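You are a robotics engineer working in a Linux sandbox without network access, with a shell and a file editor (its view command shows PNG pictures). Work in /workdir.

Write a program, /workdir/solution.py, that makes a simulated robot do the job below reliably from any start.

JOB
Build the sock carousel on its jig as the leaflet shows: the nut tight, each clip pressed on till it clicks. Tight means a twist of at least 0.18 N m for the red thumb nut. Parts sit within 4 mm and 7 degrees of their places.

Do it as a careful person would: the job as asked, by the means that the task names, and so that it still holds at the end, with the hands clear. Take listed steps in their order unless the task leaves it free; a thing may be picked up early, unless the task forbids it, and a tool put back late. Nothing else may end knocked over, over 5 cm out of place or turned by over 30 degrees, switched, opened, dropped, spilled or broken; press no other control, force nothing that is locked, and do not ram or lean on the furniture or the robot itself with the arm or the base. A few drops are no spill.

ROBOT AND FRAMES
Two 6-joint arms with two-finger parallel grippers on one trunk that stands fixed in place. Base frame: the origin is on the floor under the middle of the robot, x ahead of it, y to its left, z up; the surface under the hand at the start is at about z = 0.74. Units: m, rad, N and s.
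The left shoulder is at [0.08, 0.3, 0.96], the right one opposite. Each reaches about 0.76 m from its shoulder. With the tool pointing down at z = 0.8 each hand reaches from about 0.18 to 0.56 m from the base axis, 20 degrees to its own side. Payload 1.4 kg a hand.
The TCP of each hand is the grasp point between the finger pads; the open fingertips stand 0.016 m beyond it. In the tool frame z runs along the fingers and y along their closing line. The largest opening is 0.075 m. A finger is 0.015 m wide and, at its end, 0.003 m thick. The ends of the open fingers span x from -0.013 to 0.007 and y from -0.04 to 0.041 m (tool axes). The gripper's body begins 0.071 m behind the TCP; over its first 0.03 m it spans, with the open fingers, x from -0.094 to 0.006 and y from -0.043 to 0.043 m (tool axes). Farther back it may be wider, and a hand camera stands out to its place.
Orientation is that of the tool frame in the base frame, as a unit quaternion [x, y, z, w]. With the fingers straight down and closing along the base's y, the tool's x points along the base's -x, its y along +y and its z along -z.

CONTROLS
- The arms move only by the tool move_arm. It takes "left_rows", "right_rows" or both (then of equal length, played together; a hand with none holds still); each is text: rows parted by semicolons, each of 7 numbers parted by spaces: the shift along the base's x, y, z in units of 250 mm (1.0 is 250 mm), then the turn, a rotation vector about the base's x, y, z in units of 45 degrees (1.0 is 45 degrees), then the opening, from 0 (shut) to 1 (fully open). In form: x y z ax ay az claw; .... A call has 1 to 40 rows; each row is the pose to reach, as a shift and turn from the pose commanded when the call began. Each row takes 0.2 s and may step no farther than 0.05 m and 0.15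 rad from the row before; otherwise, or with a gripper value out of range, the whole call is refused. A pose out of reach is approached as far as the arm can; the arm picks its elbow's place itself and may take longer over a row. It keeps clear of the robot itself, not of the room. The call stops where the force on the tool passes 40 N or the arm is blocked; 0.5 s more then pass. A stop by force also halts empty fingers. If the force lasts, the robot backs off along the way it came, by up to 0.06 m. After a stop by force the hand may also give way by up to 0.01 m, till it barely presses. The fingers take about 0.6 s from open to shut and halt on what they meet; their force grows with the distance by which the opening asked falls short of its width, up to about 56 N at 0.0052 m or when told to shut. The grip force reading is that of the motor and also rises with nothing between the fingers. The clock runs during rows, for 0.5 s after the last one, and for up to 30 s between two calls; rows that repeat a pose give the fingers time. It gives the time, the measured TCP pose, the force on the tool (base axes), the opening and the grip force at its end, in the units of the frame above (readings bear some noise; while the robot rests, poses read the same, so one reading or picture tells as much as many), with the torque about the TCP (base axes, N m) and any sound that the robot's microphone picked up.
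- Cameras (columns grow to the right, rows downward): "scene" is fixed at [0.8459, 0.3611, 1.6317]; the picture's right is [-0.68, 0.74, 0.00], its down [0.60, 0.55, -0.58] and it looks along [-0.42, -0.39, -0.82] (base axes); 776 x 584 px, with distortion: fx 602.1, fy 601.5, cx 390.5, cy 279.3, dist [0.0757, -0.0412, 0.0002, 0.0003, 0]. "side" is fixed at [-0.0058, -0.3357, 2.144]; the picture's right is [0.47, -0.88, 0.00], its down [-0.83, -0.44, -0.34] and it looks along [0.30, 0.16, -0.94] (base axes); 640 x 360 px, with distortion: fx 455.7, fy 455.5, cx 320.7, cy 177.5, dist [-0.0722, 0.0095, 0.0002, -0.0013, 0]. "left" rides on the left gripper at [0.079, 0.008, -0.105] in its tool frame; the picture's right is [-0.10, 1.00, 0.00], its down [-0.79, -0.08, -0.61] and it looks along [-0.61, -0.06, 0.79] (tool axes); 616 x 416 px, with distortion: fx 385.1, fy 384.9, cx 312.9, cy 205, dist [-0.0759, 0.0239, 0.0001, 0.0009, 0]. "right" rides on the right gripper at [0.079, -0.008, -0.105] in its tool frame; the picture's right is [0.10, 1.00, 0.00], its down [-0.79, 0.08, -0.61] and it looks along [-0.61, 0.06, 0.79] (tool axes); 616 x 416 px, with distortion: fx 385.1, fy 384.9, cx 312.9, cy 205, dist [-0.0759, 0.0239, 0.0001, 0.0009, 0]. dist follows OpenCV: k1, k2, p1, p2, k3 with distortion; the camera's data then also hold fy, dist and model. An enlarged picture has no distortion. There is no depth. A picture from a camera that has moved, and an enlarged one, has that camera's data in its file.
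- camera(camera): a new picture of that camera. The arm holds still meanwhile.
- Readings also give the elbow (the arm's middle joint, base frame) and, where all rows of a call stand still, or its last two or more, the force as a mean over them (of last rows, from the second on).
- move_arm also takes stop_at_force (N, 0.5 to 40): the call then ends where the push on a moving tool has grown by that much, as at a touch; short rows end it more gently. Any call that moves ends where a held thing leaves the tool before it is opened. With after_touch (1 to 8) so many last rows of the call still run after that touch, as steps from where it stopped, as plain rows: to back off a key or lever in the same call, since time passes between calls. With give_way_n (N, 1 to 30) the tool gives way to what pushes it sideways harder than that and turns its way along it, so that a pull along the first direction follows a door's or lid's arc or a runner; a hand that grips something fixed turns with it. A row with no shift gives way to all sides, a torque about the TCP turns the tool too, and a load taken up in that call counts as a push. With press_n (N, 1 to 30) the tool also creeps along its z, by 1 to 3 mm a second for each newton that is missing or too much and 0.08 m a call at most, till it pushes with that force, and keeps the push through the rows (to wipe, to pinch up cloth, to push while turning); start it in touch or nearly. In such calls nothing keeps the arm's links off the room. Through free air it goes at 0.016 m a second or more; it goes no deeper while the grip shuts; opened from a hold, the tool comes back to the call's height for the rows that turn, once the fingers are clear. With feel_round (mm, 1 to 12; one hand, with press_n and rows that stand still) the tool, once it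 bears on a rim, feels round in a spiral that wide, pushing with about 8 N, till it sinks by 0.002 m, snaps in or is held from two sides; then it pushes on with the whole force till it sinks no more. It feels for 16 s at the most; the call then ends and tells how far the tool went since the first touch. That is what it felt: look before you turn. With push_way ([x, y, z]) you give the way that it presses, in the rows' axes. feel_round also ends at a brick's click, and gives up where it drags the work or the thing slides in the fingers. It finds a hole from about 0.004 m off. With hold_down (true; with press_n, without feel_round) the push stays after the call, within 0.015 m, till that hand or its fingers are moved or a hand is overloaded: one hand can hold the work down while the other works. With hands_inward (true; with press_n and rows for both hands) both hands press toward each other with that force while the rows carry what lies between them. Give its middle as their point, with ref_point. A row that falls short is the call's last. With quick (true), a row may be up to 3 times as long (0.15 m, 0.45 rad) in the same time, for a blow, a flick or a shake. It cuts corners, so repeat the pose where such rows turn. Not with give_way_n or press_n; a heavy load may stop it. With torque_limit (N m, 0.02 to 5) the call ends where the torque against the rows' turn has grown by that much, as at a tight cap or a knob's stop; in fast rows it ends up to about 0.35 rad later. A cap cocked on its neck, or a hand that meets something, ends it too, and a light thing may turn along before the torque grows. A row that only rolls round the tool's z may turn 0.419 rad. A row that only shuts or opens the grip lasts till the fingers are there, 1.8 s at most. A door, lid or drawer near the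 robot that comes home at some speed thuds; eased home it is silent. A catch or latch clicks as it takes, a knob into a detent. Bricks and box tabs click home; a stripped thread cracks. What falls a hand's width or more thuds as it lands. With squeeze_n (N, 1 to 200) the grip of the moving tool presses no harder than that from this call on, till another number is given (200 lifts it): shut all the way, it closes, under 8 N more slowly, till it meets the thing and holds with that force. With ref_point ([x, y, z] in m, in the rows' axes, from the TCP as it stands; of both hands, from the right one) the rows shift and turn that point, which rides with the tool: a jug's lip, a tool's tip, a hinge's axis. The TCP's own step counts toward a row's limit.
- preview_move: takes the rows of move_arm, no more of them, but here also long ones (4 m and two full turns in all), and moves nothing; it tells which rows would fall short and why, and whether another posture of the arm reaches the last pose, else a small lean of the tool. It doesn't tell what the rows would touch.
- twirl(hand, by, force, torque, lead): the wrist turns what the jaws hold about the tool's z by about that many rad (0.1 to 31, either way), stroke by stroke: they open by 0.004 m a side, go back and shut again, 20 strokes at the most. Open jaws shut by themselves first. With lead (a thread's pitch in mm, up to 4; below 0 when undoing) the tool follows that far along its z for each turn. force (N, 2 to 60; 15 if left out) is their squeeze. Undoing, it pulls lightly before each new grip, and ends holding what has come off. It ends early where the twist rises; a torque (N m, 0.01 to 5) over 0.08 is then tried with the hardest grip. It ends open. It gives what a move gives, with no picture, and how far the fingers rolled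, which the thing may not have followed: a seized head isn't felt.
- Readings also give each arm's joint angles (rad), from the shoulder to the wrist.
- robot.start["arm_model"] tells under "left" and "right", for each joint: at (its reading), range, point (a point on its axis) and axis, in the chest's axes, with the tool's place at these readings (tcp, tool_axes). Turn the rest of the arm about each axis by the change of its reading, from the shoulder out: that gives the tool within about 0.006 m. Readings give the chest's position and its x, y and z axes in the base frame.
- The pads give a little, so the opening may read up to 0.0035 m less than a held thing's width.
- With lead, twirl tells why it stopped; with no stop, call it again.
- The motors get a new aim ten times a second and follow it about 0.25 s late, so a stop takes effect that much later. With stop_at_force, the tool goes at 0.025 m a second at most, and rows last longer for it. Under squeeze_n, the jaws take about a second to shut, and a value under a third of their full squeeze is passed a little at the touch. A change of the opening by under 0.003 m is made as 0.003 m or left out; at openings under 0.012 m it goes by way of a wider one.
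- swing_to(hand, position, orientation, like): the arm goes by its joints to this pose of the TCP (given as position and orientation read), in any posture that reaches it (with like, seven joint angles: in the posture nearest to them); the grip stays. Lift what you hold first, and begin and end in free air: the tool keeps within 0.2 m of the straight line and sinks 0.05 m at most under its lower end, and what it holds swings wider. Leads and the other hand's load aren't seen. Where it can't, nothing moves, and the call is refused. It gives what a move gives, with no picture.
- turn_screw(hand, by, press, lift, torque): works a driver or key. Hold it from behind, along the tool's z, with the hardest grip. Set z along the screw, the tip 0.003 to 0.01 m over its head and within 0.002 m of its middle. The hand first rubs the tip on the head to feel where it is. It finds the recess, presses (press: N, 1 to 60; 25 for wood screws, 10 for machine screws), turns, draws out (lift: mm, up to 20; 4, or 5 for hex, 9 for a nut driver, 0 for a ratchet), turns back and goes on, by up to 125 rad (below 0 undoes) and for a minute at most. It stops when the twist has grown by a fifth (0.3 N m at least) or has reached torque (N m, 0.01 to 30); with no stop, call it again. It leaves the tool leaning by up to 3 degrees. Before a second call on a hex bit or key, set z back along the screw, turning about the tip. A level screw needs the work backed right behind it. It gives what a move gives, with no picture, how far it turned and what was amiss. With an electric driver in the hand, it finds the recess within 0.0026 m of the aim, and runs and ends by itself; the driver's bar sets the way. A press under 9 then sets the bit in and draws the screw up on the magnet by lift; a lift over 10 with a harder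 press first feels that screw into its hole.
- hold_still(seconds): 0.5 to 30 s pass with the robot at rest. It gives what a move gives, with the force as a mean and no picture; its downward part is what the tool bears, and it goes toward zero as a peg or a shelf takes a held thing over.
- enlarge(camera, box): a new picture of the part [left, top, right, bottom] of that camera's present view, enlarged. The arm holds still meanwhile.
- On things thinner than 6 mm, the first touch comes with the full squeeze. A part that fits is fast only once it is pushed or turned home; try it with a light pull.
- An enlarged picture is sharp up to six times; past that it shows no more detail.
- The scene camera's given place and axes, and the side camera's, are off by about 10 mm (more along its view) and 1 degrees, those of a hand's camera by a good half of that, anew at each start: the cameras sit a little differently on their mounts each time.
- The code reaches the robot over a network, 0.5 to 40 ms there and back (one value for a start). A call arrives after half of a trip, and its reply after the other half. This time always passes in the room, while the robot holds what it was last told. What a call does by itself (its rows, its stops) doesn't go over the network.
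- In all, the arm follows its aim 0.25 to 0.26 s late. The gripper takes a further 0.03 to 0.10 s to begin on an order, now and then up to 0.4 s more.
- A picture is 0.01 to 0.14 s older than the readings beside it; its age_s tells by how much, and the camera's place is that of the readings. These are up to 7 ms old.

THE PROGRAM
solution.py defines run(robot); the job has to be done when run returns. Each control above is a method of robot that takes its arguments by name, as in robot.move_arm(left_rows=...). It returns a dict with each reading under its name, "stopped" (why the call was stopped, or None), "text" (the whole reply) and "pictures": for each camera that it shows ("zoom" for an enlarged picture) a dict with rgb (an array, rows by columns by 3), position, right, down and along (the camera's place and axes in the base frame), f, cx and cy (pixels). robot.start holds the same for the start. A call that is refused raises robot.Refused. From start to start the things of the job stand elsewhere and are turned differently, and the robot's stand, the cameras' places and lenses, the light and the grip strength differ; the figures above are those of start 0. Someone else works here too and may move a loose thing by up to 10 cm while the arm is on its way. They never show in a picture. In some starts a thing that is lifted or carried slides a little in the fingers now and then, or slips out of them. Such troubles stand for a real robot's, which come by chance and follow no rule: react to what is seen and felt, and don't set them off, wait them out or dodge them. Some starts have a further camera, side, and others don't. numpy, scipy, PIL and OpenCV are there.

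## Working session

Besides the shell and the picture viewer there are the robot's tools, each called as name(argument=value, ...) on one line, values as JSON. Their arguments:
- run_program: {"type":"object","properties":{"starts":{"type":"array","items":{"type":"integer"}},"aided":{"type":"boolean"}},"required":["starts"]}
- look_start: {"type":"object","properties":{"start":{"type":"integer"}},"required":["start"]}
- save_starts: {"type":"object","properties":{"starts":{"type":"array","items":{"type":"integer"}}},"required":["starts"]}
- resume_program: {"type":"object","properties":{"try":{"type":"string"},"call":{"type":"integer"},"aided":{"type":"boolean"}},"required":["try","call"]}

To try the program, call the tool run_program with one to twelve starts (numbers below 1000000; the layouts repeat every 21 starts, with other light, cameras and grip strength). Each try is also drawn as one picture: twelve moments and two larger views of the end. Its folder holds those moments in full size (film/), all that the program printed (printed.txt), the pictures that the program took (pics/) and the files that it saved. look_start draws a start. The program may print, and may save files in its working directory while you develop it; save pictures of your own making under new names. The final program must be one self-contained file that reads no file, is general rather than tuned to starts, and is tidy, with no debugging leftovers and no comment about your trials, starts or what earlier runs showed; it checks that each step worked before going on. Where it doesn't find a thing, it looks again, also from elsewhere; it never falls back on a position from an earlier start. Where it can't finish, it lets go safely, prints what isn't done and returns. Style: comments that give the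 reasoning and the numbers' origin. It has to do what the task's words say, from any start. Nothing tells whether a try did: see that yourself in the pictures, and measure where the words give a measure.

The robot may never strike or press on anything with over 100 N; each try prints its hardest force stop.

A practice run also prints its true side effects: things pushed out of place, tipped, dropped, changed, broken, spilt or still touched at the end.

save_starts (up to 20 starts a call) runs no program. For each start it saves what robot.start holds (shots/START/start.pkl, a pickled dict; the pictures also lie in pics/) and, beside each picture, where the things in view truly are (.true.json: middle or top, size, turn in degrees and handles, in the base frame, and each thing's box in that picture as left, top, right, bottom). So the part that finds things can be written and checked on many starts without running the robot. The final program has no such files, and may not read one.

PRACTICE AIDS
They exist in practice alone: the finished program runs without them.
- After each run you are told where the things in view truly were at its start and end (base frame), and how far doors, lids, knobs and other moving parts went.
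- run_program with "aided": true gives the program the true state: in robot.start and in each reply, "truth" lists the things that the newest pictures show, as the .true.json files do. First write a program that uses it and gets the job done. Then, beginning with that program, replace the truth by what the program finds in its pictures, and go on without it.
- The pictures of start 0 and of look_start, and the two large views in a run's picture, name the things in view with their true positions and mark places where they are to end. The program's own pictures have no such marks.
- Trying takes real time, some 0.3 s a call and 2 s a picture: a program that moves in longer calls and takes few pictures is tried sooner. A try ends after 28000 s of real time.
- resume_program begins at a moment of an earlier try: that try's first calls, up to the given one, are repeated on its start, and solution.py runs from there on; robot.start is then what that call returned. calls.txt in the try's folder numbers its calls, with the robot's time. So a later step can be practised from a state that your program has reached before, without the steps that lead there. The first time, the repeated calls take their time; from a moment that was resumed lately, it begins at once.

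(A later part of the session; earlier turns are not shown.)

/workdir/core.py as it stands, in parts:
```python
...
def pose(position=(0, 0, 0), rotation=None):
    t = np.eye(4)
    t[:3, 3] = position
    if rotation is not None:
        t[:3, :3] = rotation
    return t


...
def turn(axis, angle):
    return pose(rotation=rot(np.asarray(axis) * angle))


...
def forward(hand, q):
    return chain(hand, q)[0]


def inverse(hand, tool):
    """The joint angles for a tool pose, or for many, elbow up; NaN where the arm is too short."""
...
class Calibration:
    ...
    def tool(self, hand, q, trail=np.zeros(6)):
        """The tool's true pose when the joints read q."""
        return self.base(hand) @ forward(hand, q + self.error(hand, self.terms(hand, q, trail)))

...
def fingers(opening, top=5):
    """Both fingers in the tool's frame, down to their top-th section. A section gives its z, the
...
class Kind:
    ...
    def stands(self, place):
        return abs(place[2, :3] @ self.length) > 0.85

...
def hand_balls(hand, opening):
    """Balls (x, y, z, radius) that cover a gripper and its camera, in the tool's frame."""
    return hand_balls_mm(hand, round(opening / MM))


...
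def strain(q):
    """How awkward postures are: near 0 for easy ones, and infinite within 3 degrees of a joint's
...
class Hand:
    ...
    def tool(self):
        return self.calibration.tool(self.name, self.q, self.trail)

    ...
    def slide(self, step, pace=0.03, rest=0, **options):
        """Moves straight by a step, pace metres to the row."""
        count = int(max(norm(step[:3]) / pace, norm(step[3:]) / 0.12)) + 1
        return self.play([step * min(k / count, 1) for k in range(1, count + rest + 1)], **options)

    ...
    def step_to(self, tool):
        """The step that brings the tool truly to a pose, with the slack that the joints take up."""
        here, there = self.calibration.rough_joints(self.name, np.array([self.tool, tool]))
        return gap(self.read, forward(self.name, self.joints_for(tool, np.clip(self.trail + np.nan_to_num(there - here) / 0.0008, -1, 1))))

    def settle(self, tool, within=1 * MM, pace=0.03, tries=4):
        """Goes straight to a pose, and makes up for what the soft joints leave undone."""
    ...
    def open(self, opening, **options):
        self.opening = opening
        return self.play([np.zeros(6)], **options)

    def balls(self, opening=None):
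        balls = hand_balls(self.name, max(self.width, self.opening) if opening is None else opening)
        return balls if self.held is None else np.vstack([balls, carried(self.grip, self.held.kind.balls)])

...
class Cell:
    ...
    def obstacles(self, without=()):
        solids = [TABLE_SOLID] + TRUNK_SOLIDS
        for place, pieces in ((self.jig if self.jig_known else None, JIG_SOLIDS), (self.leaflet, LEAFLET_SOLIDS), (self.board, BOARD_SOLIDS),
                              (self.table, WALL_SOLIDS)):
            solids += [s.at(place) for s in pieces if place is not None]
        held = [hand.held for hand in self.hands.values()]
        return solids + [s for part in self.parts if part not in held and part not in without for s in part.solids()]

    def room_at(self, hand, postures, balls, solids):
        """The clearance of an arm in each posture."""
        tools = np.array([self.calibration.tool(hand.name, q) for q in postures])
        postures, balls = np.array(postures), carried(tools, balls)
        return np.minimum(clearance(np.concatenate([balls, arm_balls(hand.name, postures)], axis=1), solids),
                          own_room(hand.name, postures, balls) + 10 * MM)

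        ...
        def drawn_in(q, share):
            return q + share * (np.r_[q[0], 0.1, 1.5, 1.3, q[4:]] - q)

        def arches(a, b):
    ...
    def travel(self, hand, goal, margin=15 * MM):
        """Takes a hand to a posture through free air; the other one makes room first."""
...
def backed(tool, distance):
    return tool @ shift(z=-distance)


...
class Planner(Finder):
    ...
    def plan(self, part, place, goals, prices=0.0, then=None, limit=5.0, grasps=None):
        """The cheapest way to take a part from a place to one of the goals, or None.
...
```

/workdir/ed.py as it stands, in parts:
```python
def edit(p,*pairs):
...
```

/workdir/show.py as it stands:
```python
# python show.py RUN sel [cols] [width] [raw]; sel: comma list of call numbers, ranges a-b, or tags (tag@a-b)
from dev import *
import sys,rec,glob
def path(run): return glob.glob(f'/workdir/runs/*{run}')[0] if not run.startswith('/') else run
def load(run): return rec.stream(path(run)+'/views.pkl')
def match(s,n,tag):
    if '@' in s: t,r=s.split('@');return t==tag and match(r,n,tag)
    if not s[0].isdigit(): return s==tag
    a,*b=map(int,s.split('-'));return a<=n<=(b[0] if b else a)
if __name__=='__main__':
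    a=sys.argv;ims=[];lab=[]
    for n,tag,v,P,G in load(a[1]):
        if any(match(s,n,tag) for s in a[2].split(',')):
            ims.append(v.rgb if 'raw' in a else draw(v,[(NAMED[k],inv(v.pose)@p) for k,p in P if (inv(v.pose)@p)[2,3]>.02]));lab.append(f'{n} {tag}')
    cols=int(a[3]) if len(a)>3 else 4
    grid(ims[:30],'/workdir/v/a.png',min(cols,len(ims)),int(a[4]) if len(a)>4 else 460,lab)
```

```bash
cd /workdir && cat dev.py rec.py ed.py build.py && cat src/55_room.py
```

```text
from core import *
import pickle
from PIL import Image
np.set_printoptions(precision=3,suppress=True,linewidth=170)
def draw(view,items,scale=1,box=None):
    im=cv2.resize(view.rgb,None,fx=scale,fy=scale,interpolation=cv2.INTER_CUBIC)
    for it in items:
        shape,seen=it[:2];bl=it[2] if len(it)>2 else ();col=it[3] if len(it)>3 else (255,0,255)
        e=Edges(view,shape,seen,bl,spacing=4/scale)
        for u in (e.uv+.5)*scale-.5: cv2.circle(im,(int(round(u[0]*16)),int(round(u[1]*16))),10,col,-1,cv2.LINE_AA,4)
    if box is not None: im=im[int(box[1]*scale):int(box[3]*scale),int(box[0]*scale):int(box[2]*scale)]
    return im
def grid(ims,out,cols=3,w=None,labels=None):
    if w: ims=[cv2.resize(i,(w,int(i.shape[0]*w/i.shape[1])),interpolation=cv2.INTER_AREA if w<i.shape[1] else cv2.INTER_CUBIC) for i in ims]
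    H=max(i.shape[0] for i in ims);W=max(i.shape[1] for i in ims);rows=-(-len(ims)//cols)
    M=np.zeros((rows*H,cols*W,3),np.uint8)
    for k,i in enumerate(ims):
        y,x=k//cols*H,k%cols*W;M[y:y+i.shape[0],x:x+i.shape[1]]=i
        cv2.putText(M,str(labels[k] if labels else k),(x+4,y+16),0,.5,(255,255,0),1,cv2.LINE_AA)
    Image.fromarray(M).save(out)
def loadpic(path):
    import json
    d=json.load(open(path+'.json'));d['rgb']=np.array(Image.open(path+'.png').convert('RGB'));return d
def tcp(r,h): return pose(r[h+'_position'],Rotation.from_quat(r[h+'_orientation']).as_matrix())
def ba(items,make,G,free,iters=4,reach=4,prior=(.004,.004,.01,.06,.06,.06),gsig=2.):
    """items: list of dict(views=[(view,Tcam_from_group,blockers)],S=pose); make(g)->list of shapes' (pieces,marks)"""
    G=dict(G)
    for it in range(iters):
        defs=make(G);shapes=[Shape(*d) for d in defs]
        def corners(g): return [np.vstack(list(d[0])+[m[0] for m in d[1]]) for d in make(g)]
        c0=corners(G);dc=[[(b-a)/1e-3 for a,b in zip(c0,corners({**G,k:G[k]+1e-3}))] for k in free]
        H=np.eye(len(free))/gsig**2;b=np.zeros(len(free));back=[];sc=[]
        for item in items:
            S=item['S'];A=[];B=[];r=[];w=[]
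            for v,T,bl in item['views']:
                for si,sh in enumerate(shapes):
                    e=Edges(v,sh,T@S,bl,3.)
                    if len(e)<8: continue
                    e.search(reach+1);miss,ww=e.match(T@S,max(.8,reach/3));o=e.offsets(T@S)
                    A.append(np.array([e.offsets(T@nudge(S,s))-o for s in np.eye(6)*1e-6]).T*1e6)
                    p0=e.points;cols=[]
                    for d in dc:
                        dd=d[si][sh.edges[e.edge]];e.points=p0+1e-2*(dd[:,0]*(1-e.share[:,None])+dd[:,1]*e.share[:,None]);cols.append((e.offsets(T@S)-o)*100)
                    B.append(np.array(cols).T);r.append(miss);w.append(ww)
            A,B,r,w=np.vstack(A),np.vstack(B),np.concatenate(r),np.concatenate(w);item['score']=w.mean();sc.append(w.mean())
            Hi=np.linalg.inv(A.T@(A*w[:,None])+np.diag(np.array(item.get('prior',prior))**-2.));AB=A.T@(B*w[:,None]);ar=A.T@(r*w)
            H+=B.T@(B*w[:,None])-AB.T@Hi@AB;b+=B.T@(r*w)-AB.T@Hi@ar;back.append((Hi,AB,ar))
        d=np.linalg.solve(H,b)
        for k,x in zip(free,d): G[k]+=x
        for item,(Hi,AB,ar) in zip(items,back): item['S']=nudge(item['S'],Hi@(ar-AB@d))
    print('score',np.round(np.mean(sc),3),{k:round(float(v),2) for k,v in G.items()})
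    return G
def full(v):
    r,g,b=np.log(cv2.GaussianBlur(v.rgb.astype(np.float32),(0,0),0.8)+12).transpose(2,0,1)
    v.tones=np.dstack([(r+g+b)/3,1.2*(r-g),0.9*(r+g)/2-0.9*b]);v.known_slopes={};return v
NAMED={'hub':HUB,'rim':RIM,'leaflet':LEAFLET,'board':BOARD,**{k.name:k.shape for k in KINDS}}
class Tracer:
    """dev: logs to trace.txt, streams views to views.pkl, saves the state at each step"""
    def __init__(s): s.f=open('trace.txt','w');s.v=open('views.pkl','wb');s.last=None;s.troubles=[]
    def line(s,*a): print(*[np.round(x,1) if isinstance(x,np.ndarray) else round(x,3) if isinstance(x,float) else x for x in a],file=s.f,flush=True)
    def __call__(s,cell,tag,view,*a):
        import rec,time
        n=cell.robot.n;cell.robot.note=s.line
        if view is not None:
            things,a=a[0],a[1:]
            pickle.dump((n,tag,rec.slim(view),[(next(k for k,x in NAMED.items() if x is sh),p) for sh,p in things],{h.name:(h.grip,h.held and h.held.kind.name) for h in cell.hands.values()}),s.v);s.v.flush()
        if tag=='step': rec.save(cell,f'state{n}.pkl');a+=('sim',round(cell.robot.time),'wall',round(time.time()-cell.robot.t0),'cpu',round(time.process_time()))
        if tag=='TROUBLE': s.troubles.append(f'{n} {a[0]}');rec.save(cell,f'trouble{n}.pkl')
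        s.line(n,tag,*a)
def dev_run(robot,state=None,action=None):
    import rec,traceback,time
    cv2.setNumThreads(1);tr=Tracer();Cell.trace=lambda s,*a:tr(s,*a)
    c=rec.load(state,robot) if state else Builder(rec.Rec(robot));c.robot.note=tr.line
    try:
        if not state and action: c.survey()
        action(c) if action else c.build()
    except Exception as e:
        tr.line(traceback.format_exc());print('CRASH',repr(e))
    if not action:
        try: c.leave()
        except Exception as e: tr.line(traceback.format_exc())
    rec.save(c,'end.pkl')
    print([len(c.fitted(k)) for k in KINDS],c.robot.n,'calls, wall',round(time.time()-c.robot.t0),'cpu',round(time.process_time()),tr.troubles[:8])
# dev only: records calls, lets a state be saved and resumed
import pickle,time,numpy as np,copy,cv2
class Rec:
    def __init__(s,robot,n=0): s.r=robot;s.n=n;s.start=robot.start;s.Refused=robot.Refused;s.t0=time.time();s.f=open('log.pkl','wb');s.note=None;s.time=0
    def __getattr__(s,name):
        if name.startswith('__') or name in('r','n','log'): raise AttributeError(name)
        f=getattr(s.r,name)
        def g(**kw):
            out=f(**kw);s.n+=1;s.time=out.get('time',s.time)
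            pickle.dump((s.n,name,kw,{k:v for k,v in out.items() if k!='pictures'}),s.f);s.f.flush()
            if s.note and (out.get('stopped') or out.get('heard')): s.note(s.n,'  !',out.get('stopped'),out.get('heard'))
            return out
        return g
def stream(path):
    with open(path,'rb') as f:
        while True:
            try: yield pickle.load(f)
            except (EOFError,pickle.UnpicklingError): return
def slim(v):
    v=copy.copy(v);v.tones=None;v.known_slopes={};return v
def save(cell,path):
    r=cell.robot;cell.robot=None
    for h in cell.hands.values(): h.robot=None;h.reply={k:v for k,v in h.reply.items() if k!='pictures'}
    pickle.dump((r.n,cell),open(path,'wb'));cell.robot=r
    for h in cell.hands.values(): h.robot=r
def relink(cell):
    import core
    for p in cell.parts: p.kind=next(k for k in core.KINDS if k.name==p.kind.name)
    for k,v in dict(last_laid=None,shunned=[],attempt=None,surveyed=True,hub=cell.jig,tight=False,fumbles=0,turned=0.0).items(): cell.__dict__.setdefault(k,v)
    return cell
def load(path,robot):
    n,cell=pickle.load(open(path,'rb'));r=Rec(robot,n);cell.robot=r
    for h in cell.hands.values(): h.robot=r;h.note(robot.start)
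    return relink(cell)
def state(path): return relink(pickle.load(open(path,'rb'))[1])
def edit(p,*pairs):
    p='/workdir/src/'+p+'.py';s=open(p).read()
    for a,b in pairs:
        if isinstance(a,tuple):
            i=s.index(a[0]);j=s.index(a[1],i) if a[1] else len(s);s=s[:i]+b+s[j:]
        else:
            assert s.count(a)==1,(p,a,s.count(a));s=s.replace(a,b)
    open(p,'w').write(s)
import glob,sys
src=''.join(open(f).read() for f in sorted(glob.glob('/workdir/src/[0-9]*.py')))
open('/workdir/core.py','w').write(src)


# ---------------------------------------------------------------- keeping clear

def hand_balls(hand, opening):
    """Balls (x, y, z, radius) that cover a gripper and its camera, in the tool's frame."""
    return hand_balls_mm(hand, round(opening / MM))


@functools.lru_cache(maxsize=None)
def hand_balls_mm(hand, opening):
    points, opening = [], opening * MM
    for k, piece in enumerate(fingers(opening)):
        # Close together at the fingertips, which work beside thin pegs.
        step = (3, 5, 8, 12, 12)[k % 5] * MM
        for along in np.linspace(0, 1, int((piece[0, 2] - piece[4, 2]) / step) + 2)[:-1]:
            ring = piece[:4] + along * (piece[4:] - piece[:4])
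            for front, back in (ring[[0, 2]], ring[[1, 3]]):
                points += list(np.linspace(front, back, int((front[0] - back[0]) / step) + 2))
    half = opening / 2 / MM + 15
    balls = [(x, y, -62, 12) for x in (-4, -24, -44, -64, -85) for y in (-half, 0, half)]
    balls += [(x, y, -80, 11) for x in (-4, -24, -44, -64, -85) for y in (-37, -18, 0, 18, 37)]
    balls += [(-44, 0, z, 32) for z in (-105, -130)] + [(-85, 0, z, 24) for z in (-105, -125)]
    balls += [(85, 8 * SIDE[hand], -112, 19)] + [(x, 8 * SIDE[hand], -130 + x / 5, 8) for x in range(-10, 70, 13)]
    return np.vstack([np.c_[points, np.zeros(len(points))], np.array(balls) * MM])


def arm_balls(hand, q):
    """Balls that cover an arm from its elbow to its wrist, for a posture or many."""
    out = np.stack([np.cos(q[..., 0]), -SIDE[hand] * np.sin(q[..., 0]), 0 * q[..., 0]], -1)

    def lean(angle):
        return np.sin(angle)[..., None] * out + np.cos(angle)[..., None] * Z

    pitch = q[..., 1:4].sum(axis=-1)
    elbow = arm_base(hand) + 0.02 * out + UPPER_ARM * lean(q[..., 1])
    knuckle = elbow + FOREARM * lean(q[..., 1] + q[..., 2] - FOREARM_KINK)
    wrist = knuckle + WRIST * lean(pitch)
    centres = [elbow + (knuckle - elbow) * k / 5 for k in range(6)] + [wrist, wrist + 0.04 * lean(pitch - np.pi / 2)]
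    centres = np.stack(centres, -2)
    return np.concatenate([centres, np.full(centres.shape[:-1] + (1,), 0.04)], -1)


def carried(tools, balls):
    """Balls of the tool's frame in the room, for a pose or many."""
    centres = balls[..., :3] @ np.swapaxes(tools[..., :3, :3], -1, -2) + tools[..., None, :3, 3]
    return np.concatenate([centres, np.broadcast_to(balls[..., 3:], centres.shape[:-1] + (1,))], -1)


def clearance(balls, solids, enough=0.04):
    """The least distance from each cloud of balls to the solids, up to enough."""
    centres, radii = balls[..., :3], balls[..., 3]
    least = np.full(balls.shape[:-2], enough)
    low, high = (centres - radii[..., None]).min(axis=-2), (centres + radii[..., None]).max(axis=-2)
    for solid in solids:
        reach = np.abs(solid.place[:3, :3]) @ solid.half + enough
        near = np.all((low < solid.place[:3, 3] + reach) & (high > solid.place[:3, 3] - reach), axis=-1)
        if near.any():
            least[near] = np.minimum(least[near], (solid.distance(centres[near]) - radii[near]).min(axis=-1))
    return least


def own_room(hand, q, balls):
    """The distance from balls that a hand carries to its own arm's base and upper arm."""
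    shoulder, elbow = arm_base(hand), arm_balls(hand, q)[..., :1, :3]
    centres, radii, upper = balls[..., :3] - shoulder, balls[..., 3], elbow - shoulder
    along = np.clip((centres * upper).sum(axis=-1, keepdims=True) / (upper * upper).sum(axis=-1, keepdims=True), 0, 1)
    to_base = solid_post(65, -80, 60).distance(centres)
    return (np.minimum(np.linalg.norm(centres - along * upper, axis=-1) - 0.05, to_base) - radii).min(axis=-1)


TABLE_SOLID = solid_box(-2000, 2000, -2000, 2000, 0, TABLE / MM)


def strain(q):
    """How awkward postures are: near 0 for easy ones, and infinite within 3 degrees of a joint's
    end or with the elbow all but straight."""
    low = np.where(np.arange(6) == 2, FOREARM_KINK + 0.15, LOW)
    room = np.nan_to_num(np.minimum(q - low, HIGH - q))
    cost = (np.maximum(1 - room / [0.3, 0.3, 0.6, 0.25, 0.5, 0.3], 0) ** 2).sum(axis=-1)
    return np.where(room.min(axis=-1) > 0.05, cost, np.inf)
```

```bash
cd /workdir && cat rel.py tru.py ms.py && python rel.py $(ls runs | grep ^029_) 2>&1 | cut -c1-220
```

```text
from tru import *
def state(truth):
    A=np.array([[*t['centre'][:2],t['yaw']*DEG] for t in truth[:5]])
    P=A[:,:2]-.0535*np.c_[np.cos(A[:,2]),np.sin(A[:,2])];c=P.mean(0);ang=np.arctan2(*(P-c).T[::-1])
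    d=wrap(ang-A[:,2]);rel=wrap(A[:,2]-A[0,2],72*DEG);rel-=rel.mean()
    return np.r_[-d.mean()/DEG+rel/DEG, wrap((A[0,2]-rel[0]+d.mean()),72*DEG)/DEG,np.linalg.norm(P-c,axis=1).mean()/MM]
if __name__=='__main__':
  for s in sys.argv[1:]:
    L=log(s);T=tr(s);f=lambda w:next((n for n in sorted(T) for l in T[n] if w in l),None)
    a,b,c=f('x clamp disc'),f('x thumb nut'),f('5 x yellow')
    if not c: continue
    m=lambda i,j:np.mean([state(x[3]['truth']) for x in L[i:j]],0).round(1)
    hub=[state(x[3]['truth'])[5] for x in L[c:]]
    print(s,'before',m(a,b),'\n      after',m(c,c+250),'end',m(-150,None)[:5],'hub range',np.percentile(hub,[1,99]).round(1))
from dev import *
import rec,glob,sys
def log(run): return list(rec.stream(glob.glob(f'/workdir/runs/*{run}')[0]+'/log.pkl'))
def tr(run):
    d={}
    for l in open(glob.glob(f'/workdir/runs/*{run}')[0]+'/trace.txt'):
        w=l.split()
        if w and w[0].isdigit(): d.setdefault(int(w[0]),[]).append(l.strip())
    return d
# python ms.py cols width [raw] RUN:sel RUN:sel ...
from show import *
a=sys.argv;ims=[];lab=[]
for spec in a[3:]:
    if spec=='raw': continue
    r,sel=spec.split(':')
    for n,tag,v,P,G in load(r):
        if any(match(s,n,tag) for s in sel.split(',')):
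            ims.append(v.rgb if 'raw' in a else draw(v,[(NAMED[k],inv(v.pose)@p) for k,p in P if (inv(v.pose)@p)[2,3]>.02]));lab.append(f'{r[-2:]} {n} {tag}')
grid(ims[:30],'/workdir/v/a.png',min(int(a[1]),len(ims)),int(a[2]),lab)
029_start33 before [-4.7 -4.7 -4.7 -4.7 -4.7  0.7 20.2] 
      after [-0.6 -2.6 -1.6  0.4  0.4 -3.4 21. ] end [-1.3 -3.3 -2.4 -0.2 -1. ] hub range [-4.4 -0.6]
029_start34 before [-1.8 -2.8 -1.8 -1.8  1.2 -2.2 20.3] 
      after [-0.8 -0.8 -0.8  0.9  1.9 -3.2 20.9] end [-1.2 -0.6 -1.2  1.4  2.4] hub range [-4.4 -2.5]
029_start35 before [-3.2 -4.2 -3.2 -4.2 -2.2 -0.8 20.8] 
      after [-1.3 -1.1 -3.3 -0.7 -2.3 -3.9 20.6] end [-1.5 -1.2 -4.1 -1.1 -5.1] hub range [-4.9  2.7]
029_start36 before [-5.3 -5.3 -6.3 -5.3 -6.3  1.3 20.4] 
      after [-0.   0.2 -2.1  0.2 -2.  -3.6 20.9] end [-0.5  1.6 -2.8  0.  -2.3] hub range [-4.1 -1.5]
029_start37 before [-4.7 -4.7 -5.7 -4.7 -4.9  0.7 20.9] 
      after [-0.1  0.7 -1.  -1.1 -1.1 -2.9 20.6] end [-1.2  1.5 -1.5 -0.6 -1.3] hub range [-3.9 -1.1]
029_start38 before [-5.6 -4.6 -4.6 -4.6 -4.6  0.6 20.5] 
      after [-2.3  1.3 -1.2 -0.8  0.5 -3.6 20.8] end [-2.7  0.6  5.6 -2.6  0.2] hub range [-4.   2.9]
029_start39 before [-4.3 -4.4 -4.3 -5.3 -5.   0.3 20.4] 
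      after [-0.9  1.  -0.5 -1.2  0.5 -2.8 20.8] end [-0.6  1.3 -0.3 -0.7  0.7] hub range [-4.   0.4]
029_start40 before [-4.7 -5.7 -5.7 -4.7 -4.7  0.7 20.5] 
      after [-1.1 -0.2 -0.3 -1.4  0.8 -2.5 20.8] end [-1.2  0.9  0.2 -1.8  1.2] hub range [-3.1 -0.1]
029_start42 before [-2.3 -2.4 -2.8 -2.4 -3.4 -1.6 20.5] 
      after [ 1.1 -1.9 -0.2  0.5 -1.7 -3.3 20.7] end [-2.4 -3.  -0.6  0.8 -2.2] hub range [-8.  3.]
029_start44 before [-5.2 -4.6 -5.4 -5.2 -4.4  0.4 20.3] 
      after [-1.1 -0.3 -2.1 -1.7 -0.4 -1.7 21. ] end [-0.1 -0.  -1.1 -1.5  0.7] hub range [-2.4 -0.9]
029_start45 before [-6.7 -6.7 -6.7 -5.5 -5.7  1.7 20.7] 
      after [-2.9 -2.1 -0.8 -1.4 -2.1 -1.9 20.8] end [-2.7 -2.6 -0.7 -4.7 -7.9] hub range [-2.9  1.4]
029_start52 before [-1.4 -2.4 -1.4 -1.4 -1.4 -2.6 20.8] 
      after [ 0.  -0.7 -0.7 -1.7 -1.7 -3.3 20.5] end [-0.4 -0.6 -0.8 -1.8 -1.2] hub range [-4.5 -1.8]
```

```bash
cd /workdir && cat src/20_shape.py src/30_view.py
```

```text
# ---------------------------------------------------------------- shapes

class Shape:
    """A rigid thing made of convex pieces, with the edges that a picture of it shows.

    A piece is a cloud of corners. A mark is a closed line drawn on a face (the mouth of a
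    hole), given with that face's normal. tint is the mix of a picture's tones in which the
    thing outdoes all that may be behind it."""

    def __init__(self, pieces, marks=(), tint=None):
        self.corners, self.planes, self.tint = [], [], tint
        edges, normals, sharp = [], [], []
        count = 0
        for piece in pieces:
            hull = ConvexHull(piece)
            # Where two pieces share their corners they meet in a seam, which doesn't show.
            shared = [np.isclose(piece[:, None], other).all(axis=2).any(axis=1) for other in pieces if other is not piece]
            self.planes.append(np.unique(hull.equations.round(7), axis=0))
            for i, face in enumerate(hull.simplices):
                for k, j in enumerate(hull.neighbors[i]):
                    bend = hull.equations[i, :3] @ hull.equations[j, :3]
                    ends = np.delete(face, k)
                    if j > i and bend < 0.99999 and not any(s[ends].all() for s in shared):
                        edges.append(ends + count)
                        normals.append(hull.equations[[i, j], :3])
                        sharp.append(bend < np.cos(35 * DEG))
            self.corners.append(piece)
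            count += len(piece)
        self.pieces = list(self.corners)
        for line, normal in marks:
            for i in range(len(line)):
                edges.append([count + i, count + (i + 1) % len(line)])
                normals.append([normal, normal])
                sharp.append(True)
            self.corners.append(line)
            count += len(line)
        self.corners = np.vstack(self.corners)
        self.edges, self.normals, self.sharp = np.array(edges), np.array(normals), np.array(sharp)

    def hides(self, eye, points, margin=0.0):
        """Which points lie behind or within the shape as seen from eye (all in its frame)."""
        hidden = np.zeros(len(points), bool)
        rays = points - eye
        for planes in self.planes:
            out = planes[:, :3] @ eye + planes[:, 3] - margin
            rate = rays @ planes[:, :3].T
            cut = -out / np.where(np.abs(rate) < 1e-12, 1e-12, rate)
            enter = np.where(rate < 0, cut, 0).max(axis=1)
            leave = np.where(rate >= 0, cut, 1).min(axis=1)
            hidden |= enter < np.minimum(leave, 1)
        return hidden


def circle(radius, z, x=0.0, y=0.0, n=20):
    a = np.arange(n) * 2 * np.pi / n
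    return np.c_[x + radius * np.cos(a), y + radius * np.sin(a), np.full(n, z)] * MM


def post(radius, z0, z1, x=0.0, y=0.0, n=20, chamfer=0.0):
    rings = [circle(radius, z0, x, y, n), circle(radius, z1 - chamfer, x, y, n)]
    return np.vstack(rings + ([circle(radius - chamfer, z1, x, y, n)] if chamfer else []))


def prism(outline, z0, z1):
    return np.array([(x, y, z) for z in (z0, z1) for x, y in outline], float) * MM


def block(x0, x1, y0, y1, z0, z1):
    return prism([(x0, y0), (x1, y0), (x1, y1), (x0, y1)], z0, z1)


# ---------------------------------------------------------------- pictures and edge fitting

class View:
    """A picture without distortion. The camera's frame has x right, y down, z along the view."""

    def __init__(self, picture, camera=None):
        self.camera, self.q, self.terms = camera, None, None
        self.rgb = np.ascontiguousarray(picture["rgb"])
        self.f, self.centre = picture["f"], np.array([picture["cx"], picture["cy"]])
        if "dist" in picture:
            k = np.array([[self.f, 0, self.centre[0]], [0, picture["fy"], self.centre[1]], [0, 0, 1]])
            even = k.copy()
            even[1, 1] = self.f
            maps = cv2.initUndistortRectifyMap(k, np.array(picture["dist"], float), None, even,
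                                               self.rgb.shape[1::-1], cv2.CV_32FC1)
            self.rgb = cv2.remap(self.rgb, *maps, cv2.INTER_CUBIC, borderMode=cv2.BORDER_REPLICATE)
        axes = np.array([picture["right"], picture["down"], picture["along"]]).T
        self.given = pose(picture["position"], Rotation.from_matrix(axes).as_matrix())
        self.pose = self.given
        self.size = np.array(self.rgb.shape[1::-1])
        # On a log scale an edge is as strong in shadow as in light. Colour counts more than
        # brightness, since shadows have edges in brightness alone.
        r, g, b = np.log(cv2.GaussianBlur(self.rgb.astype(np.float32), (0, 0), 0.8) + 12).transpose(2, 0, 1)
        self.tones = np.dstack([(r + g + b) / 3, 1.2 * (r - g), 0.9 * (r + g) / 2 - 0.9 * b])
        self.known_slopes = {}

    def slopes(self, blur):
        """The tones' slopes along x and y, and their products, from which a step's height in any direction follows."""
        if blur not in self.known_slopes:
            image = cv2.GaussianBlur(self.tones, (0, 0), 0.8 * blur)
            dx, dy = (cv2.Sobel(image, -1, *d) * (blur / 4) for d in ((1, 0), (0, 1)))
            self.known_slopes = {blur: (dx, dy, np.dstack([np.einsum("ijk,ijk->ij", a, b) for a, b in ((dx, dx), (dx, dy), (dy, dy))]))}
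        return self.known_slopes[blur]

    def balance(self):
        """The colour cast, as the commonest tint of what is seen of the grey table."""
        uv = self.project(grid_of(np.arange(0.25, 0.65, 0.01), np.arange(-0.5, 0.6, 0.01), [TABLE]))
        light, *tint = sample(self.tones, uv[self.inside(uv)][:, None])[:, 0].T
        tint = np.array(tint).T[(light > np.log(70)) & (np.abs(tint).max(axis=0) < 0.45)]
        if len(tint) < 50:
            return np.zeros(3, np.float32)
        middle = np.median(tint, axis=0)
        for width in (0.15, 0.1, 0.06):
            weight = np.exp(-((tint - middle) ** 2).sum(axis=1) / width ** 2) + 1e-9
            middle = weight @ tint / weight.sum()
        return np.r_[0, middle].astype(np.float32)

    def without_picture(self):
        return SimpleNamespace(camera=self.camera, q=self.q, terms=self.terms, given=self.given)

    def reaches(self, point, widths):
        """Search widths given in mm at a point, as pixels."""
        scale = self.f / norm(point - self.pose[:3, 3])
        return [max(3, int(width * MM * scale)) for width in widths]

    def pixels(self, points):
        """Pixels of points given in the camera's frame."""
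        return points[..., :2] / np.maximum(points[..., 2:], 1e-3) * self.f + self.centre

    def project(self, points):
        return self.pixels(apply(inv(self.pose), points))

    def inside(self, uv, margin=0):
        return np.all((uv >= margin) & (uv <= self.size - 1 - margin), axis=-1)

    def rays(self, uv):
        xy = (np.asarray(uv, float) - self.centre) / self.f
        return np.concatenate([xy, np.ones_like(xy[..., :1])], axis=-1) @ self.pose[:3, :3].T

    def on_level(self, uv, z):
        rays = self.rays(uv)
        return self.pose[:3, 3] + rays * (z - self.pose[2, 3]) / rays[..., 2:]


def sample(image, uv):
    uv = np.asarray(uv, np.float32)
    flat = uv.reshape(len(uv), -1, 2)
    out = cv2.remap(image, flat[..., 0], flat[..., 1], cv2.INTER_LINEAR, borderMode=cv2.BORDER_REPLICATE)
    return out.reshape(uv.shape[:-1] + image.shape[2:])


class Edges:
    """Points on the visible edges of a shape, and the steps in the picture that lie near them.

    seen is the shape's pose in the camera's frame; blockers are (shape, pose in that frame,
    margin) of things that may stand in the way."""

    def __init__(self, view, shape, seen, blockers=(), spacing=5.0):
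        self.view = view
        eye = inv(seen)[:3, 3]
        a, b = shape.corners[shape.edges].transpose(1, 0, 2)
        facing = np.einsum("ekj,ej->ek", shape.normals, eye - a) > 0
        outline = facing[:, 0] != facing[:, 1]
        shown = np.flatnonzero(outline | (shape.sharp & facing.any(axis=1)))
        ua, ub = view.pixels(apply(seen, a[shown])), view.pixels(apply(seen, b[shown]))
        ends = np.cumsum(np.minimum(np.linalg.norm(ub - ua, axis=1), 2000.0))
        at = np.arange(spacing / 2, ends[-1], spacing)
        k = np.searchsorted(ends, at)
        starts = np.r_[0, ends[:-1]]
        share = (at - starts[k]) / (ends[k] - starts[k])
        edge = shown[k]
        points = a[edge] + share[:, None] * (b - a)[edge]
        along = (ub - ua)[k] / np.linalg.norm((ub - ua)[k], axis=1, keepdims=True)
        keep = view.inside(view.pixels(apply(seen, points)), 4)
        keep[keep] = ~shape.hides(eye, points[keep], -0.08 * MM)
        for other, where, margin in blockers:
            back = inv(where)
            keep[keep] = ~other.hides(back[:3, 3], apply(back @ seen, points[keep]), margin)
        self.edge, self.share, self.points = edge[keep], share[keep], points[keep]
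        self.outline = outline[self.edge]
        self.along = along[keep]
        self.across = self.along[:, ::-1] * [-1, 1]
        self.uv = view.pixels(apply(seen, self.points))
        # On the silhouette, the side on which the thing lies (1 or -1 along across); elsewhere 0.
        self.inward, self.tint = np.zeros(len(self)), shape.tint
        if shape.tint is not None:
            aside = np.c_[self.across, 0 * self.inward] * 0.6 * MM
            for side in (1, -1):
                self.inward += side * shape.hides(eye, apply(inv(seen), 2 * (apply(seen, self.points) + side * aside)))

    def __len__(self):
        return len(self.points)

    def search(self, reach):
        """Finds the three strongest steps within reach pixels across each point's edge."""
        steps = np.arange(-reach - 2, reach + 3)
        uv = (self.uv[:, None, None] + steps[:, None, None] * self.across[:, None, None]
              + np.array([-1.5, 0, 1.5])[:, None] * self.along[:, None, None])
        strip = sample(self.view.tones, uv).mean(axis=2)
        slope = np.linalg.norm(strip[:, 2:] - strip[:, :-2], axis=2)
        if self.tint is not None:
            # On the silhouette only a step into the thing's colour counts, not a shadow or a highlight.
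            rise = (strip[:, 2:] - strip[:, :-2]) @ self.tint * self.inward[:, None]
            slope = np.where(self.inward[:, None] != 0, np.minimum(slope, 2.5 * np.maximum(rise, 0)), slope)
        before, here, after = slope[:, :-2], slope[:, 1:-1], slope[:, 2:]
        peaks = np.where((here >= before) & (here > after), here, 0)
        best = np.argsort(-peaks, axis=1)[:, :3]
        before, here, after, peaks = (np.take_along_axis(v, best, 1) for v in (before, here, after, peaks))
        fine = np.clip(0.5 * (after - before) / np.maximum(2 * here - before - after, 1e-9), -0.5, 0.5)
        self.found = (self.uv * self.across).sum(axis=1)[:, None] + best - reach + fine
        # Grain makes steps of up to about 0.03; one of 0.15 is a sure edge.
        self.strength = np.clip((peaks - 0.03) / 0.12, 0, 1)
        return self

    def offsets(self, seen):
        return (self.view.pixels(apply(seen, self.points)) * self.across).sum(axis=1)

    def match(self, seen, width):
        """Each point's distance to its likeliest step, and the weight that it deserves."""
        miss = self.found - self.offsets(seen)[:, None]
        weight = self.strength / (1 + (miss / width) ** 2) ** 2
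        best = weight.argmax(axis=1)[:, None]
        return np.take_along_axis(miss, best, 1)[:, 0], np.take_along_axis(weight, best, 1)[:, 0]

    def rate_moves(self, moves, rates, blur):
        """How well each move lays the points on steps running their way, as a score up to 1.
        rates tells how far each point goes in the picture for each of a move's numbers."""
        pick = slice(None, None, len(self) // 300 + 1)
        uv = self.uv[pick, None] + moves @ rates[pick]
        dx, dy, products = self.view.slopes(blur)
        xx, xy, yy = sample(products, uv).transpose(2, 0, 1)
        nx, ny = self.across[pick].T[:, :, None]
        across = np.maximum(xx * nx * nx + 2 * xy * nx * ny + yy * ny * ny, 0)
        fit = np.sqrt(across) - 0.7 * np.sqrt(np.maximum(xx + yy - across, 0))
        if self.tint is not None:
            inward, tint = self.inward[pick, None], self.tint.astype(np.float32)
            rise = (sample(dx @ tint, uv) * nx + sample(dy @ tint, uv) * ny) * inward
            fit = np.where(inward != 0, np.minimum(fit, 2.5 * rise), fit)
        return (np.clip(fit, -0.05, 0.2) * self.view.inside(uv)).mean(axis=0) / 0.2

    def best_shift(self, reach):
        """The best shift in the picture, up to reach pixels, and its score."""
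        coarse = max(1, int(reach / 20))
        moves = grid_of(*[np.arange(-reach, reach + 1, coarse)] * 2)
        scores = self.rate_moves(moves, np.tile(np.eye(2), (len(self), 1, 1)), coarse)
        return moves[scores.argmax()], scores.max()


def search_edges(targets, moves, step):
    """The best of a lattice of small moves, step metres apart, where a fit might stick half way.
    The targets are as for fit_edges."""
    scores, blur = -1e-6 * np.abs(moves).sum(axis=1), None
    for view, shape, place, blockers in targets:
        seen = place(np.zeros(moves.shape[1]))
        edges = Edges(view, shape, seen, blockers, 2.5)
        if len(edges) >= 8:
            blur = blur or max(1, round(0.6 * step * view.f / norm(apply(seen, edges.points).mean(axis=0))))
            rates = np.stack([view.pixels(apply(place(s), edges.points)) - edges.uv for s in np.eye(moves.shape[1]) * 1e-5], 1) * 1e5
            scores = scores + len(edges) * edges.rate_moves(moves, rates, blur)
    return moves[scores.argmax()]


def fit_edges(targets, spread, schedule=(12, 6, 3), spacing=5.0, start=None):
    """Finds the parameters that lay shapes on the edges of pictures.

    A target is (view, shape, place, blockers), where place(v) is the shape's pose in the
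    camera's frame for parameters v. spread is the standard deviation of each parameter before
    the pictures were seen, or their covariance. schedule lists the search widths in pixels.
    Returns v, its covariance and, for each target, the share of edge points that were matched."""
    spread = np.asarray(spread, float)
    prior = np.linalg.inv(spread) if spread.ndim == 2 else np.diag(spread ** -2)
    v = np.zeros(len(prior)) if start is None else start
    steps = np.eye(len(v)) * 1e-5
    info, scores = prior, [0.0] * len(targets)
    for reach in schedule:
        sets = []
        for k, (view, shape, place, blockers) in enumerate(targets):
            seen = place(v)
            edges = Edges(view, shape, seen, blockers, max(spacing, reach / 2))
            scores[k] = 0.0
            if len(edges) >= 8:
                here = edges.offsets(seen)
                rates = np.array([edges.offsets(place(v + s)) - here for s in steps]).T * 1e5
                sets.append((k, edges.search(reach), place, rates))
        for width in np.maximum(reach * np.array([0.7, 0.5, 0.35, 0.25]), 0.9):
            info, pull = prior.copy(), -prior @ v
            for k, edges, place, rates in sets:
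                miss, weight = edges.match(place(v), width)
                scores[k] = float(weight.mean())
                # Neighbouring points share their errors: they count as good to 1.5 widths each.
                weight = weight / (1.5 * width) ** 2
                info += rates.T @ (rates * weight[:, None])
                pull += rates.T @ (miss * weight)
            v = v + np.linalg.solve(info, pull)
    return v, np.linalg.inv(info), scores
```

```bash
cd /workdir && cat > e5.py <<'EOF'
from ed import edit
edit('60_hand',
('''        balls = hand_balls(self.name, max(self.width, self.opening) if opening is None else opening)
''','''        balls = hand_balls(self.name, self.width if opening is None else opening)
'''))
edit('70_cell',
('''class Part:''','''def drawn_in(q, share):
    """A posture on the way to one with the hand high and near the shoulder."""
    return q + share * (np.r_[q[0], 0.1, 1.5, 1.3, q[4:]] - q)


def raised(hand, q, height, way=Z):
    high = inverse(hand.name, pose(height * way) @ forward(hand.name, q))
    return high if np.isfinite(strain(high)) else drawn_in(q, height / 0.3)


class Part:'''),
(('''        def raised(q, height, way=Z):''','''        def arches(a, b):'''),''),
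('''((raised, (0.04, 0.09, 0.15)), (drawn_in, (0.5, 1)))''','''((functools.partial(raised, hand), (0.04, 0.09, 0.15)), (drawn_in, (0.5, 1)))'''),
('''[raised(a, 0.06), drawn_in(between, self.random.random()), raised(b, 0.06), b]''','''[raised(hand, a, 0.06), drawn_in(between, self.random.random()), raised(hand, b, 0.06), b]'''),
('''[raised(q, self.random.uniform(0.03, 0.09)''','''[raised(hand, q, self.random.uniform(0.03, 0.09)'''),
('''    def fixed_views(self):''','''    def reopen(self, hand, opening):
        """Sets an empty hand's opening, after drawing back from whatever stands between or beside its fingers."""
        if abs(opening - hand.opening) > 0.5 * MM:
            swept = np.vstack([hand.balls(width) for width in np.linspace(hand.width, opening, 4)])
            near = [hand.q] + [raised(hand, hand.q, height, way) for height in (0.02, 0.04, 0.07) for way in (-hand.tool[:3, 2], Z)]
            rooms = self.room_at(hand, near, swept, self.obstacles())
            if first := np.argmax(rooms >= min(rooms.max(), 10 * MM)):
                self.travel(hand, near[first])
            hand.open(opening)

    def fixed_views(self):'''),
('''            hand.opening = (WIDEST, 45 * MM)[min(own, 1)]
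''','''            self.reopen(hand, 45 * MM if own else WIDEST)
'''))
edit('75_parts',
('''        hand.opening = 0.0
''','''        self.reopen(hand, 0.0)
'''))
edit('85_handle',
('''        if len(guesses) > len(turns):
''','''        if len(guesses) > len(turns) or kind.stands(part.place):
'''),
('''        hand.opening, self.attempt = plan.opening, (hand, plan.place @ grasp.before)
''','''        self.attempt = hand, plan.place @ grasp.before
        self.reopen(hand, plan.opening)
'''),
('''point, radius=35 * MM):''','''point, radius=46 * MM):'''),
('''        hand.slide(hand.step_to(backed(hand.tool, HOVER)), 0.015)

    def lay_aside''','''        hand.settle(backed(hand.tool, HOVER), 5 * MM, 0.015, 2)

    def lay_aside'''))
edit('90_build',
('''        hand.opening, self.attempt = 42 * MM, (hand, nut.place @ grasp)
''','''        self.attempt = hand, nut.place @ grasp
        self.reopen(hand, 42 * MM)
'''),
('''        so they are laid at that angle from the start, and 0.8 degrees more for the pins' way."""
        axes = self.hub if self.tight else self.jig @ turn(Z, HUB_STOP - 0.8 * DEG)
''','''        so they are laid at that angle from the start."""
        axes = self.hub if self.tight else self.jig @ turn(Z, HUB_STOP)
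'''))
EOF
python e5.py && grep -n "opening" src/*.py | grep -v "^src/80\|^src/45\|^src/55" | cut -c1-170; cat cs.py; sed -n 1,60p ts.py
```

```text
src/60_hand.py:25:        self.opening = self.width
src/60_hand.py:67:        view.pose, view.opening = self.calibration.camera(view), self.width
src/60_hand.py:72:        claw = np.clip(self.opening / WIDEST, 0, 1)
src/60_hand.py:137:    def open(self, opening, **options):
src/60_hand.py:138:        self.opening = opening
src/60_hand.py:141:    def balls(self, opening=None):
src/60_hand.py:142:        balls = hand_balls(self.name, self.width if opening is None else opening)
src/70_cell.py:118:    def reopen(self, hand, opening):
src/70_cell.py:119:        """Sets an empty hand's opening, after drawing back from whatever stands between or beside its fingers."""
src/70_cell.py:120:        if abs(opening - hand.opening) > 0.5 * MM:
src/70_cell.py:121:            swept = np.vstack([hand.balls(width) for width in np.linspace(hand.width, opening, 4)])
src/70_cell.py:126:            hand.open(opening)
src/70_cell.py:147:            things.append((hand_shape(view.opening), own, 1.2 * MM))
src/70_cell.py:154:        shape = Shape(fingers(view.opening, 4))
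src/75_parts.py:59:            things.append((hand_shape(view.opening), view.pose @ inv(self.calibration.mount(view.camera))))
src/75_parts.py:272:    def outlook(self, hand, q, opening=0.0):
src/75_parts.py:275:        view.q, view.opening, view.pose = q, opening, self.calibration.tool(hand.name, q) @ self.calibration.mount(hand.name)
src/85_handle.py:75:        ahead = self.outlook(hand, hand.joints_for(hover), plan.opening)
src/85_handle.py:80:        self.reopen(hand, plan.opening)
src/85_handle.py:90:        tool[2, 3] += max(floor + 1.5 * MM - lowest_tip(tool, plan.opening), 0)
src/85_handle.py:98:            hand.slide(lift(-(plan.opening - grasp.width) / 2 * abs(tool[2, 1]) - 2.5 * MM))
src/85_handle.py:102:            hand.open(plan.opening)
src/85_handle.py:125:        hand.opening, hand.grip, self.attempt = 0.0, np.eye(4), (hand, start)
src/85_handle.py:142:        blockers = [(hand_shape(view.opening), own, 0.8 * MM), (HUB, inv(view.pose) @ self.jig, 1.5 * MM)]
src/85_handle.py:320:            release, _ = self.opening_for(hand, tool, hand.width, solids)
src/90_build.py:34:            self.trace("plan", None, plan.part.kind.name, plan.final, plan.cost, plan.hand.name, np.array([plan.grasp.lean, plan.grasp.swivel, plan.gra
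# one line per clip seating attempt
import sys,re,glob
for run in sys.argv[1:]:
    L=open(glob.glob(f'/workdir/runs/*{run}')[0]+'/trace.txt').read().split('\n')
    cur=None
    def out(res):
        global cur
        if cur: print(run[-2:],cur['n'],cur['k'],cur['h'],'lean',cur['lean'],'goal',cur['g'],'tgt',' '.join(cur['t']),'taps',cur['taps'],'push',cur['push'],cur['f'],res)
        cur=None
    for l in L:
        w=l.split()
        if len(w)<2 or not w[0].isdigit(): continue
        if w[1]=='plan' and w[3]=='clip' and w[4]=='True':
            out('-');b=re.findall(r'\[(.*?)\]',l)
            cur=dict(n=w[0],k=w[2][0],h=w[6][0],lean=b[0].split()[0],g=','.join(str(round(float(x))) for x in b[3].split()[:2]),t=[],taps=0,push=0,f='')
        elif cur and w[1]=='target' and not cur['push']: cur['t'].append(w[2]+'/'+w[3])
        elif cur and w[1]=='tap': cur['taps']+=1
        elif cur and w[1]=='push': cur['push']+=1;cur['f']=re.findall(r'\[(.*?)\]',l)[1].split()[2]+'N z'+re.findall(r'\[(.*?)\]',l)[0].split()[2]
        elif cur and w[1]=='after': out('ok '+w[2]+' '+w[3])
        elif cur and w[1]=='TROUBLE': out('!! '+' '.join(w[2:]))
# where taps sink, in the hand's level frame (a: toward camera side; b: sideways)
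from tru import *
import re
rows=[]
for run in sys.argv[1:]:
    V={(n,tag):(v,P,G) for n,tag,v,P,G in rec.stream(glob.glob(f'/workdir/runs/*{run}')[0]+'/views.pkl') if tag in('target','held')}
    L=open(glob.glob(f'/workdir/runs/*{run}')[0]+'/trace.txt').read().split('\n')
    cur=None
    for l in L:
        w=l.split()
        if len(w)<2 or not w[0].isdigit(): continue
        b=[np.array(x.split(),float) for x in re.findall(r'\[([-\d. e]*?)\]',l)]
        if w[1]=='plan':
            cur=dict(run=run[-2:],n=int(w[0]),k=w[2],h=w[6],lean=b[0][0],taps=[],aims=0) if w[3]=='clip' and w[4]=='True' else None
        elif cur and w[1]=='held' and not cur.get('done'):
            v,P,G=V[int(w[0]),'held'];cur['grip']=G[cur['h']][0];cur['cam']=v.pose;cur['clip']=P[0][1];cur['taps']=[];cur['aims']+=1;cur['hs']=float(w[3]);cur['hn']=int(w[0])
        elif cur and w[1]=='target' and not cur.get('done'): cur['ts']=float(w[2])
        elif cur and w[1]=='tap': cur['taps'].append(np.r_[b[1],float(w[-2])]);cur['last']=cur['taps'][-1]
        elif cur and w[1]=='more': cur['last']=np.r_[b[0],float(w[-2])]
        elif cur and w[1]=='push': cur['done']=1
        elif cur and w[1]=='after':
            a=unit((cur['cam'][:3,3]-cur['clip'][:3,3])*[1,1,0]);R=np.array([a,np.cross(Z,a)])[:,:2]
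            cur['sink']=R@cur['taps'][-1][:2];cur['end']=R@cur['last'][:2];cur['level']=np.median([t[2] for t in cur['taps'][:-1]]);cur['R']=R
            cur['flat']=abs(cur['grip'][1,0])>.7;cur['down']=np.arcsin(unit(cur['cam'][:3,3]-cur['clip'][:3,3])[2])/DEG
            rows.append(cur);cur=None
pickle.dump(rows,open('ts.pkl','wb'))
for k in ('yellow','blue'):
  for flat in (0,1):
    r=[x for x in rows if x['k']==k and x['flat']==flat and x['ts']>.2]
    S=np.array([np.r_[x['sink'],x['end'],x['level']] for x in r])
    print(k,'pads on flat' if flat else 'pads on sides',len(r),'mean',np.nanmean(S,0).round(2),'sd',np.nanstd(S,0).round(2),'aims',np.bincount([x['aims'] for x in r])[1:], 'corr level/a',np.corrcoef(S[~np.isnan(S[:,4]),0],S[~np.isnan(S[:,4]),4])[0,1].round(2))
```

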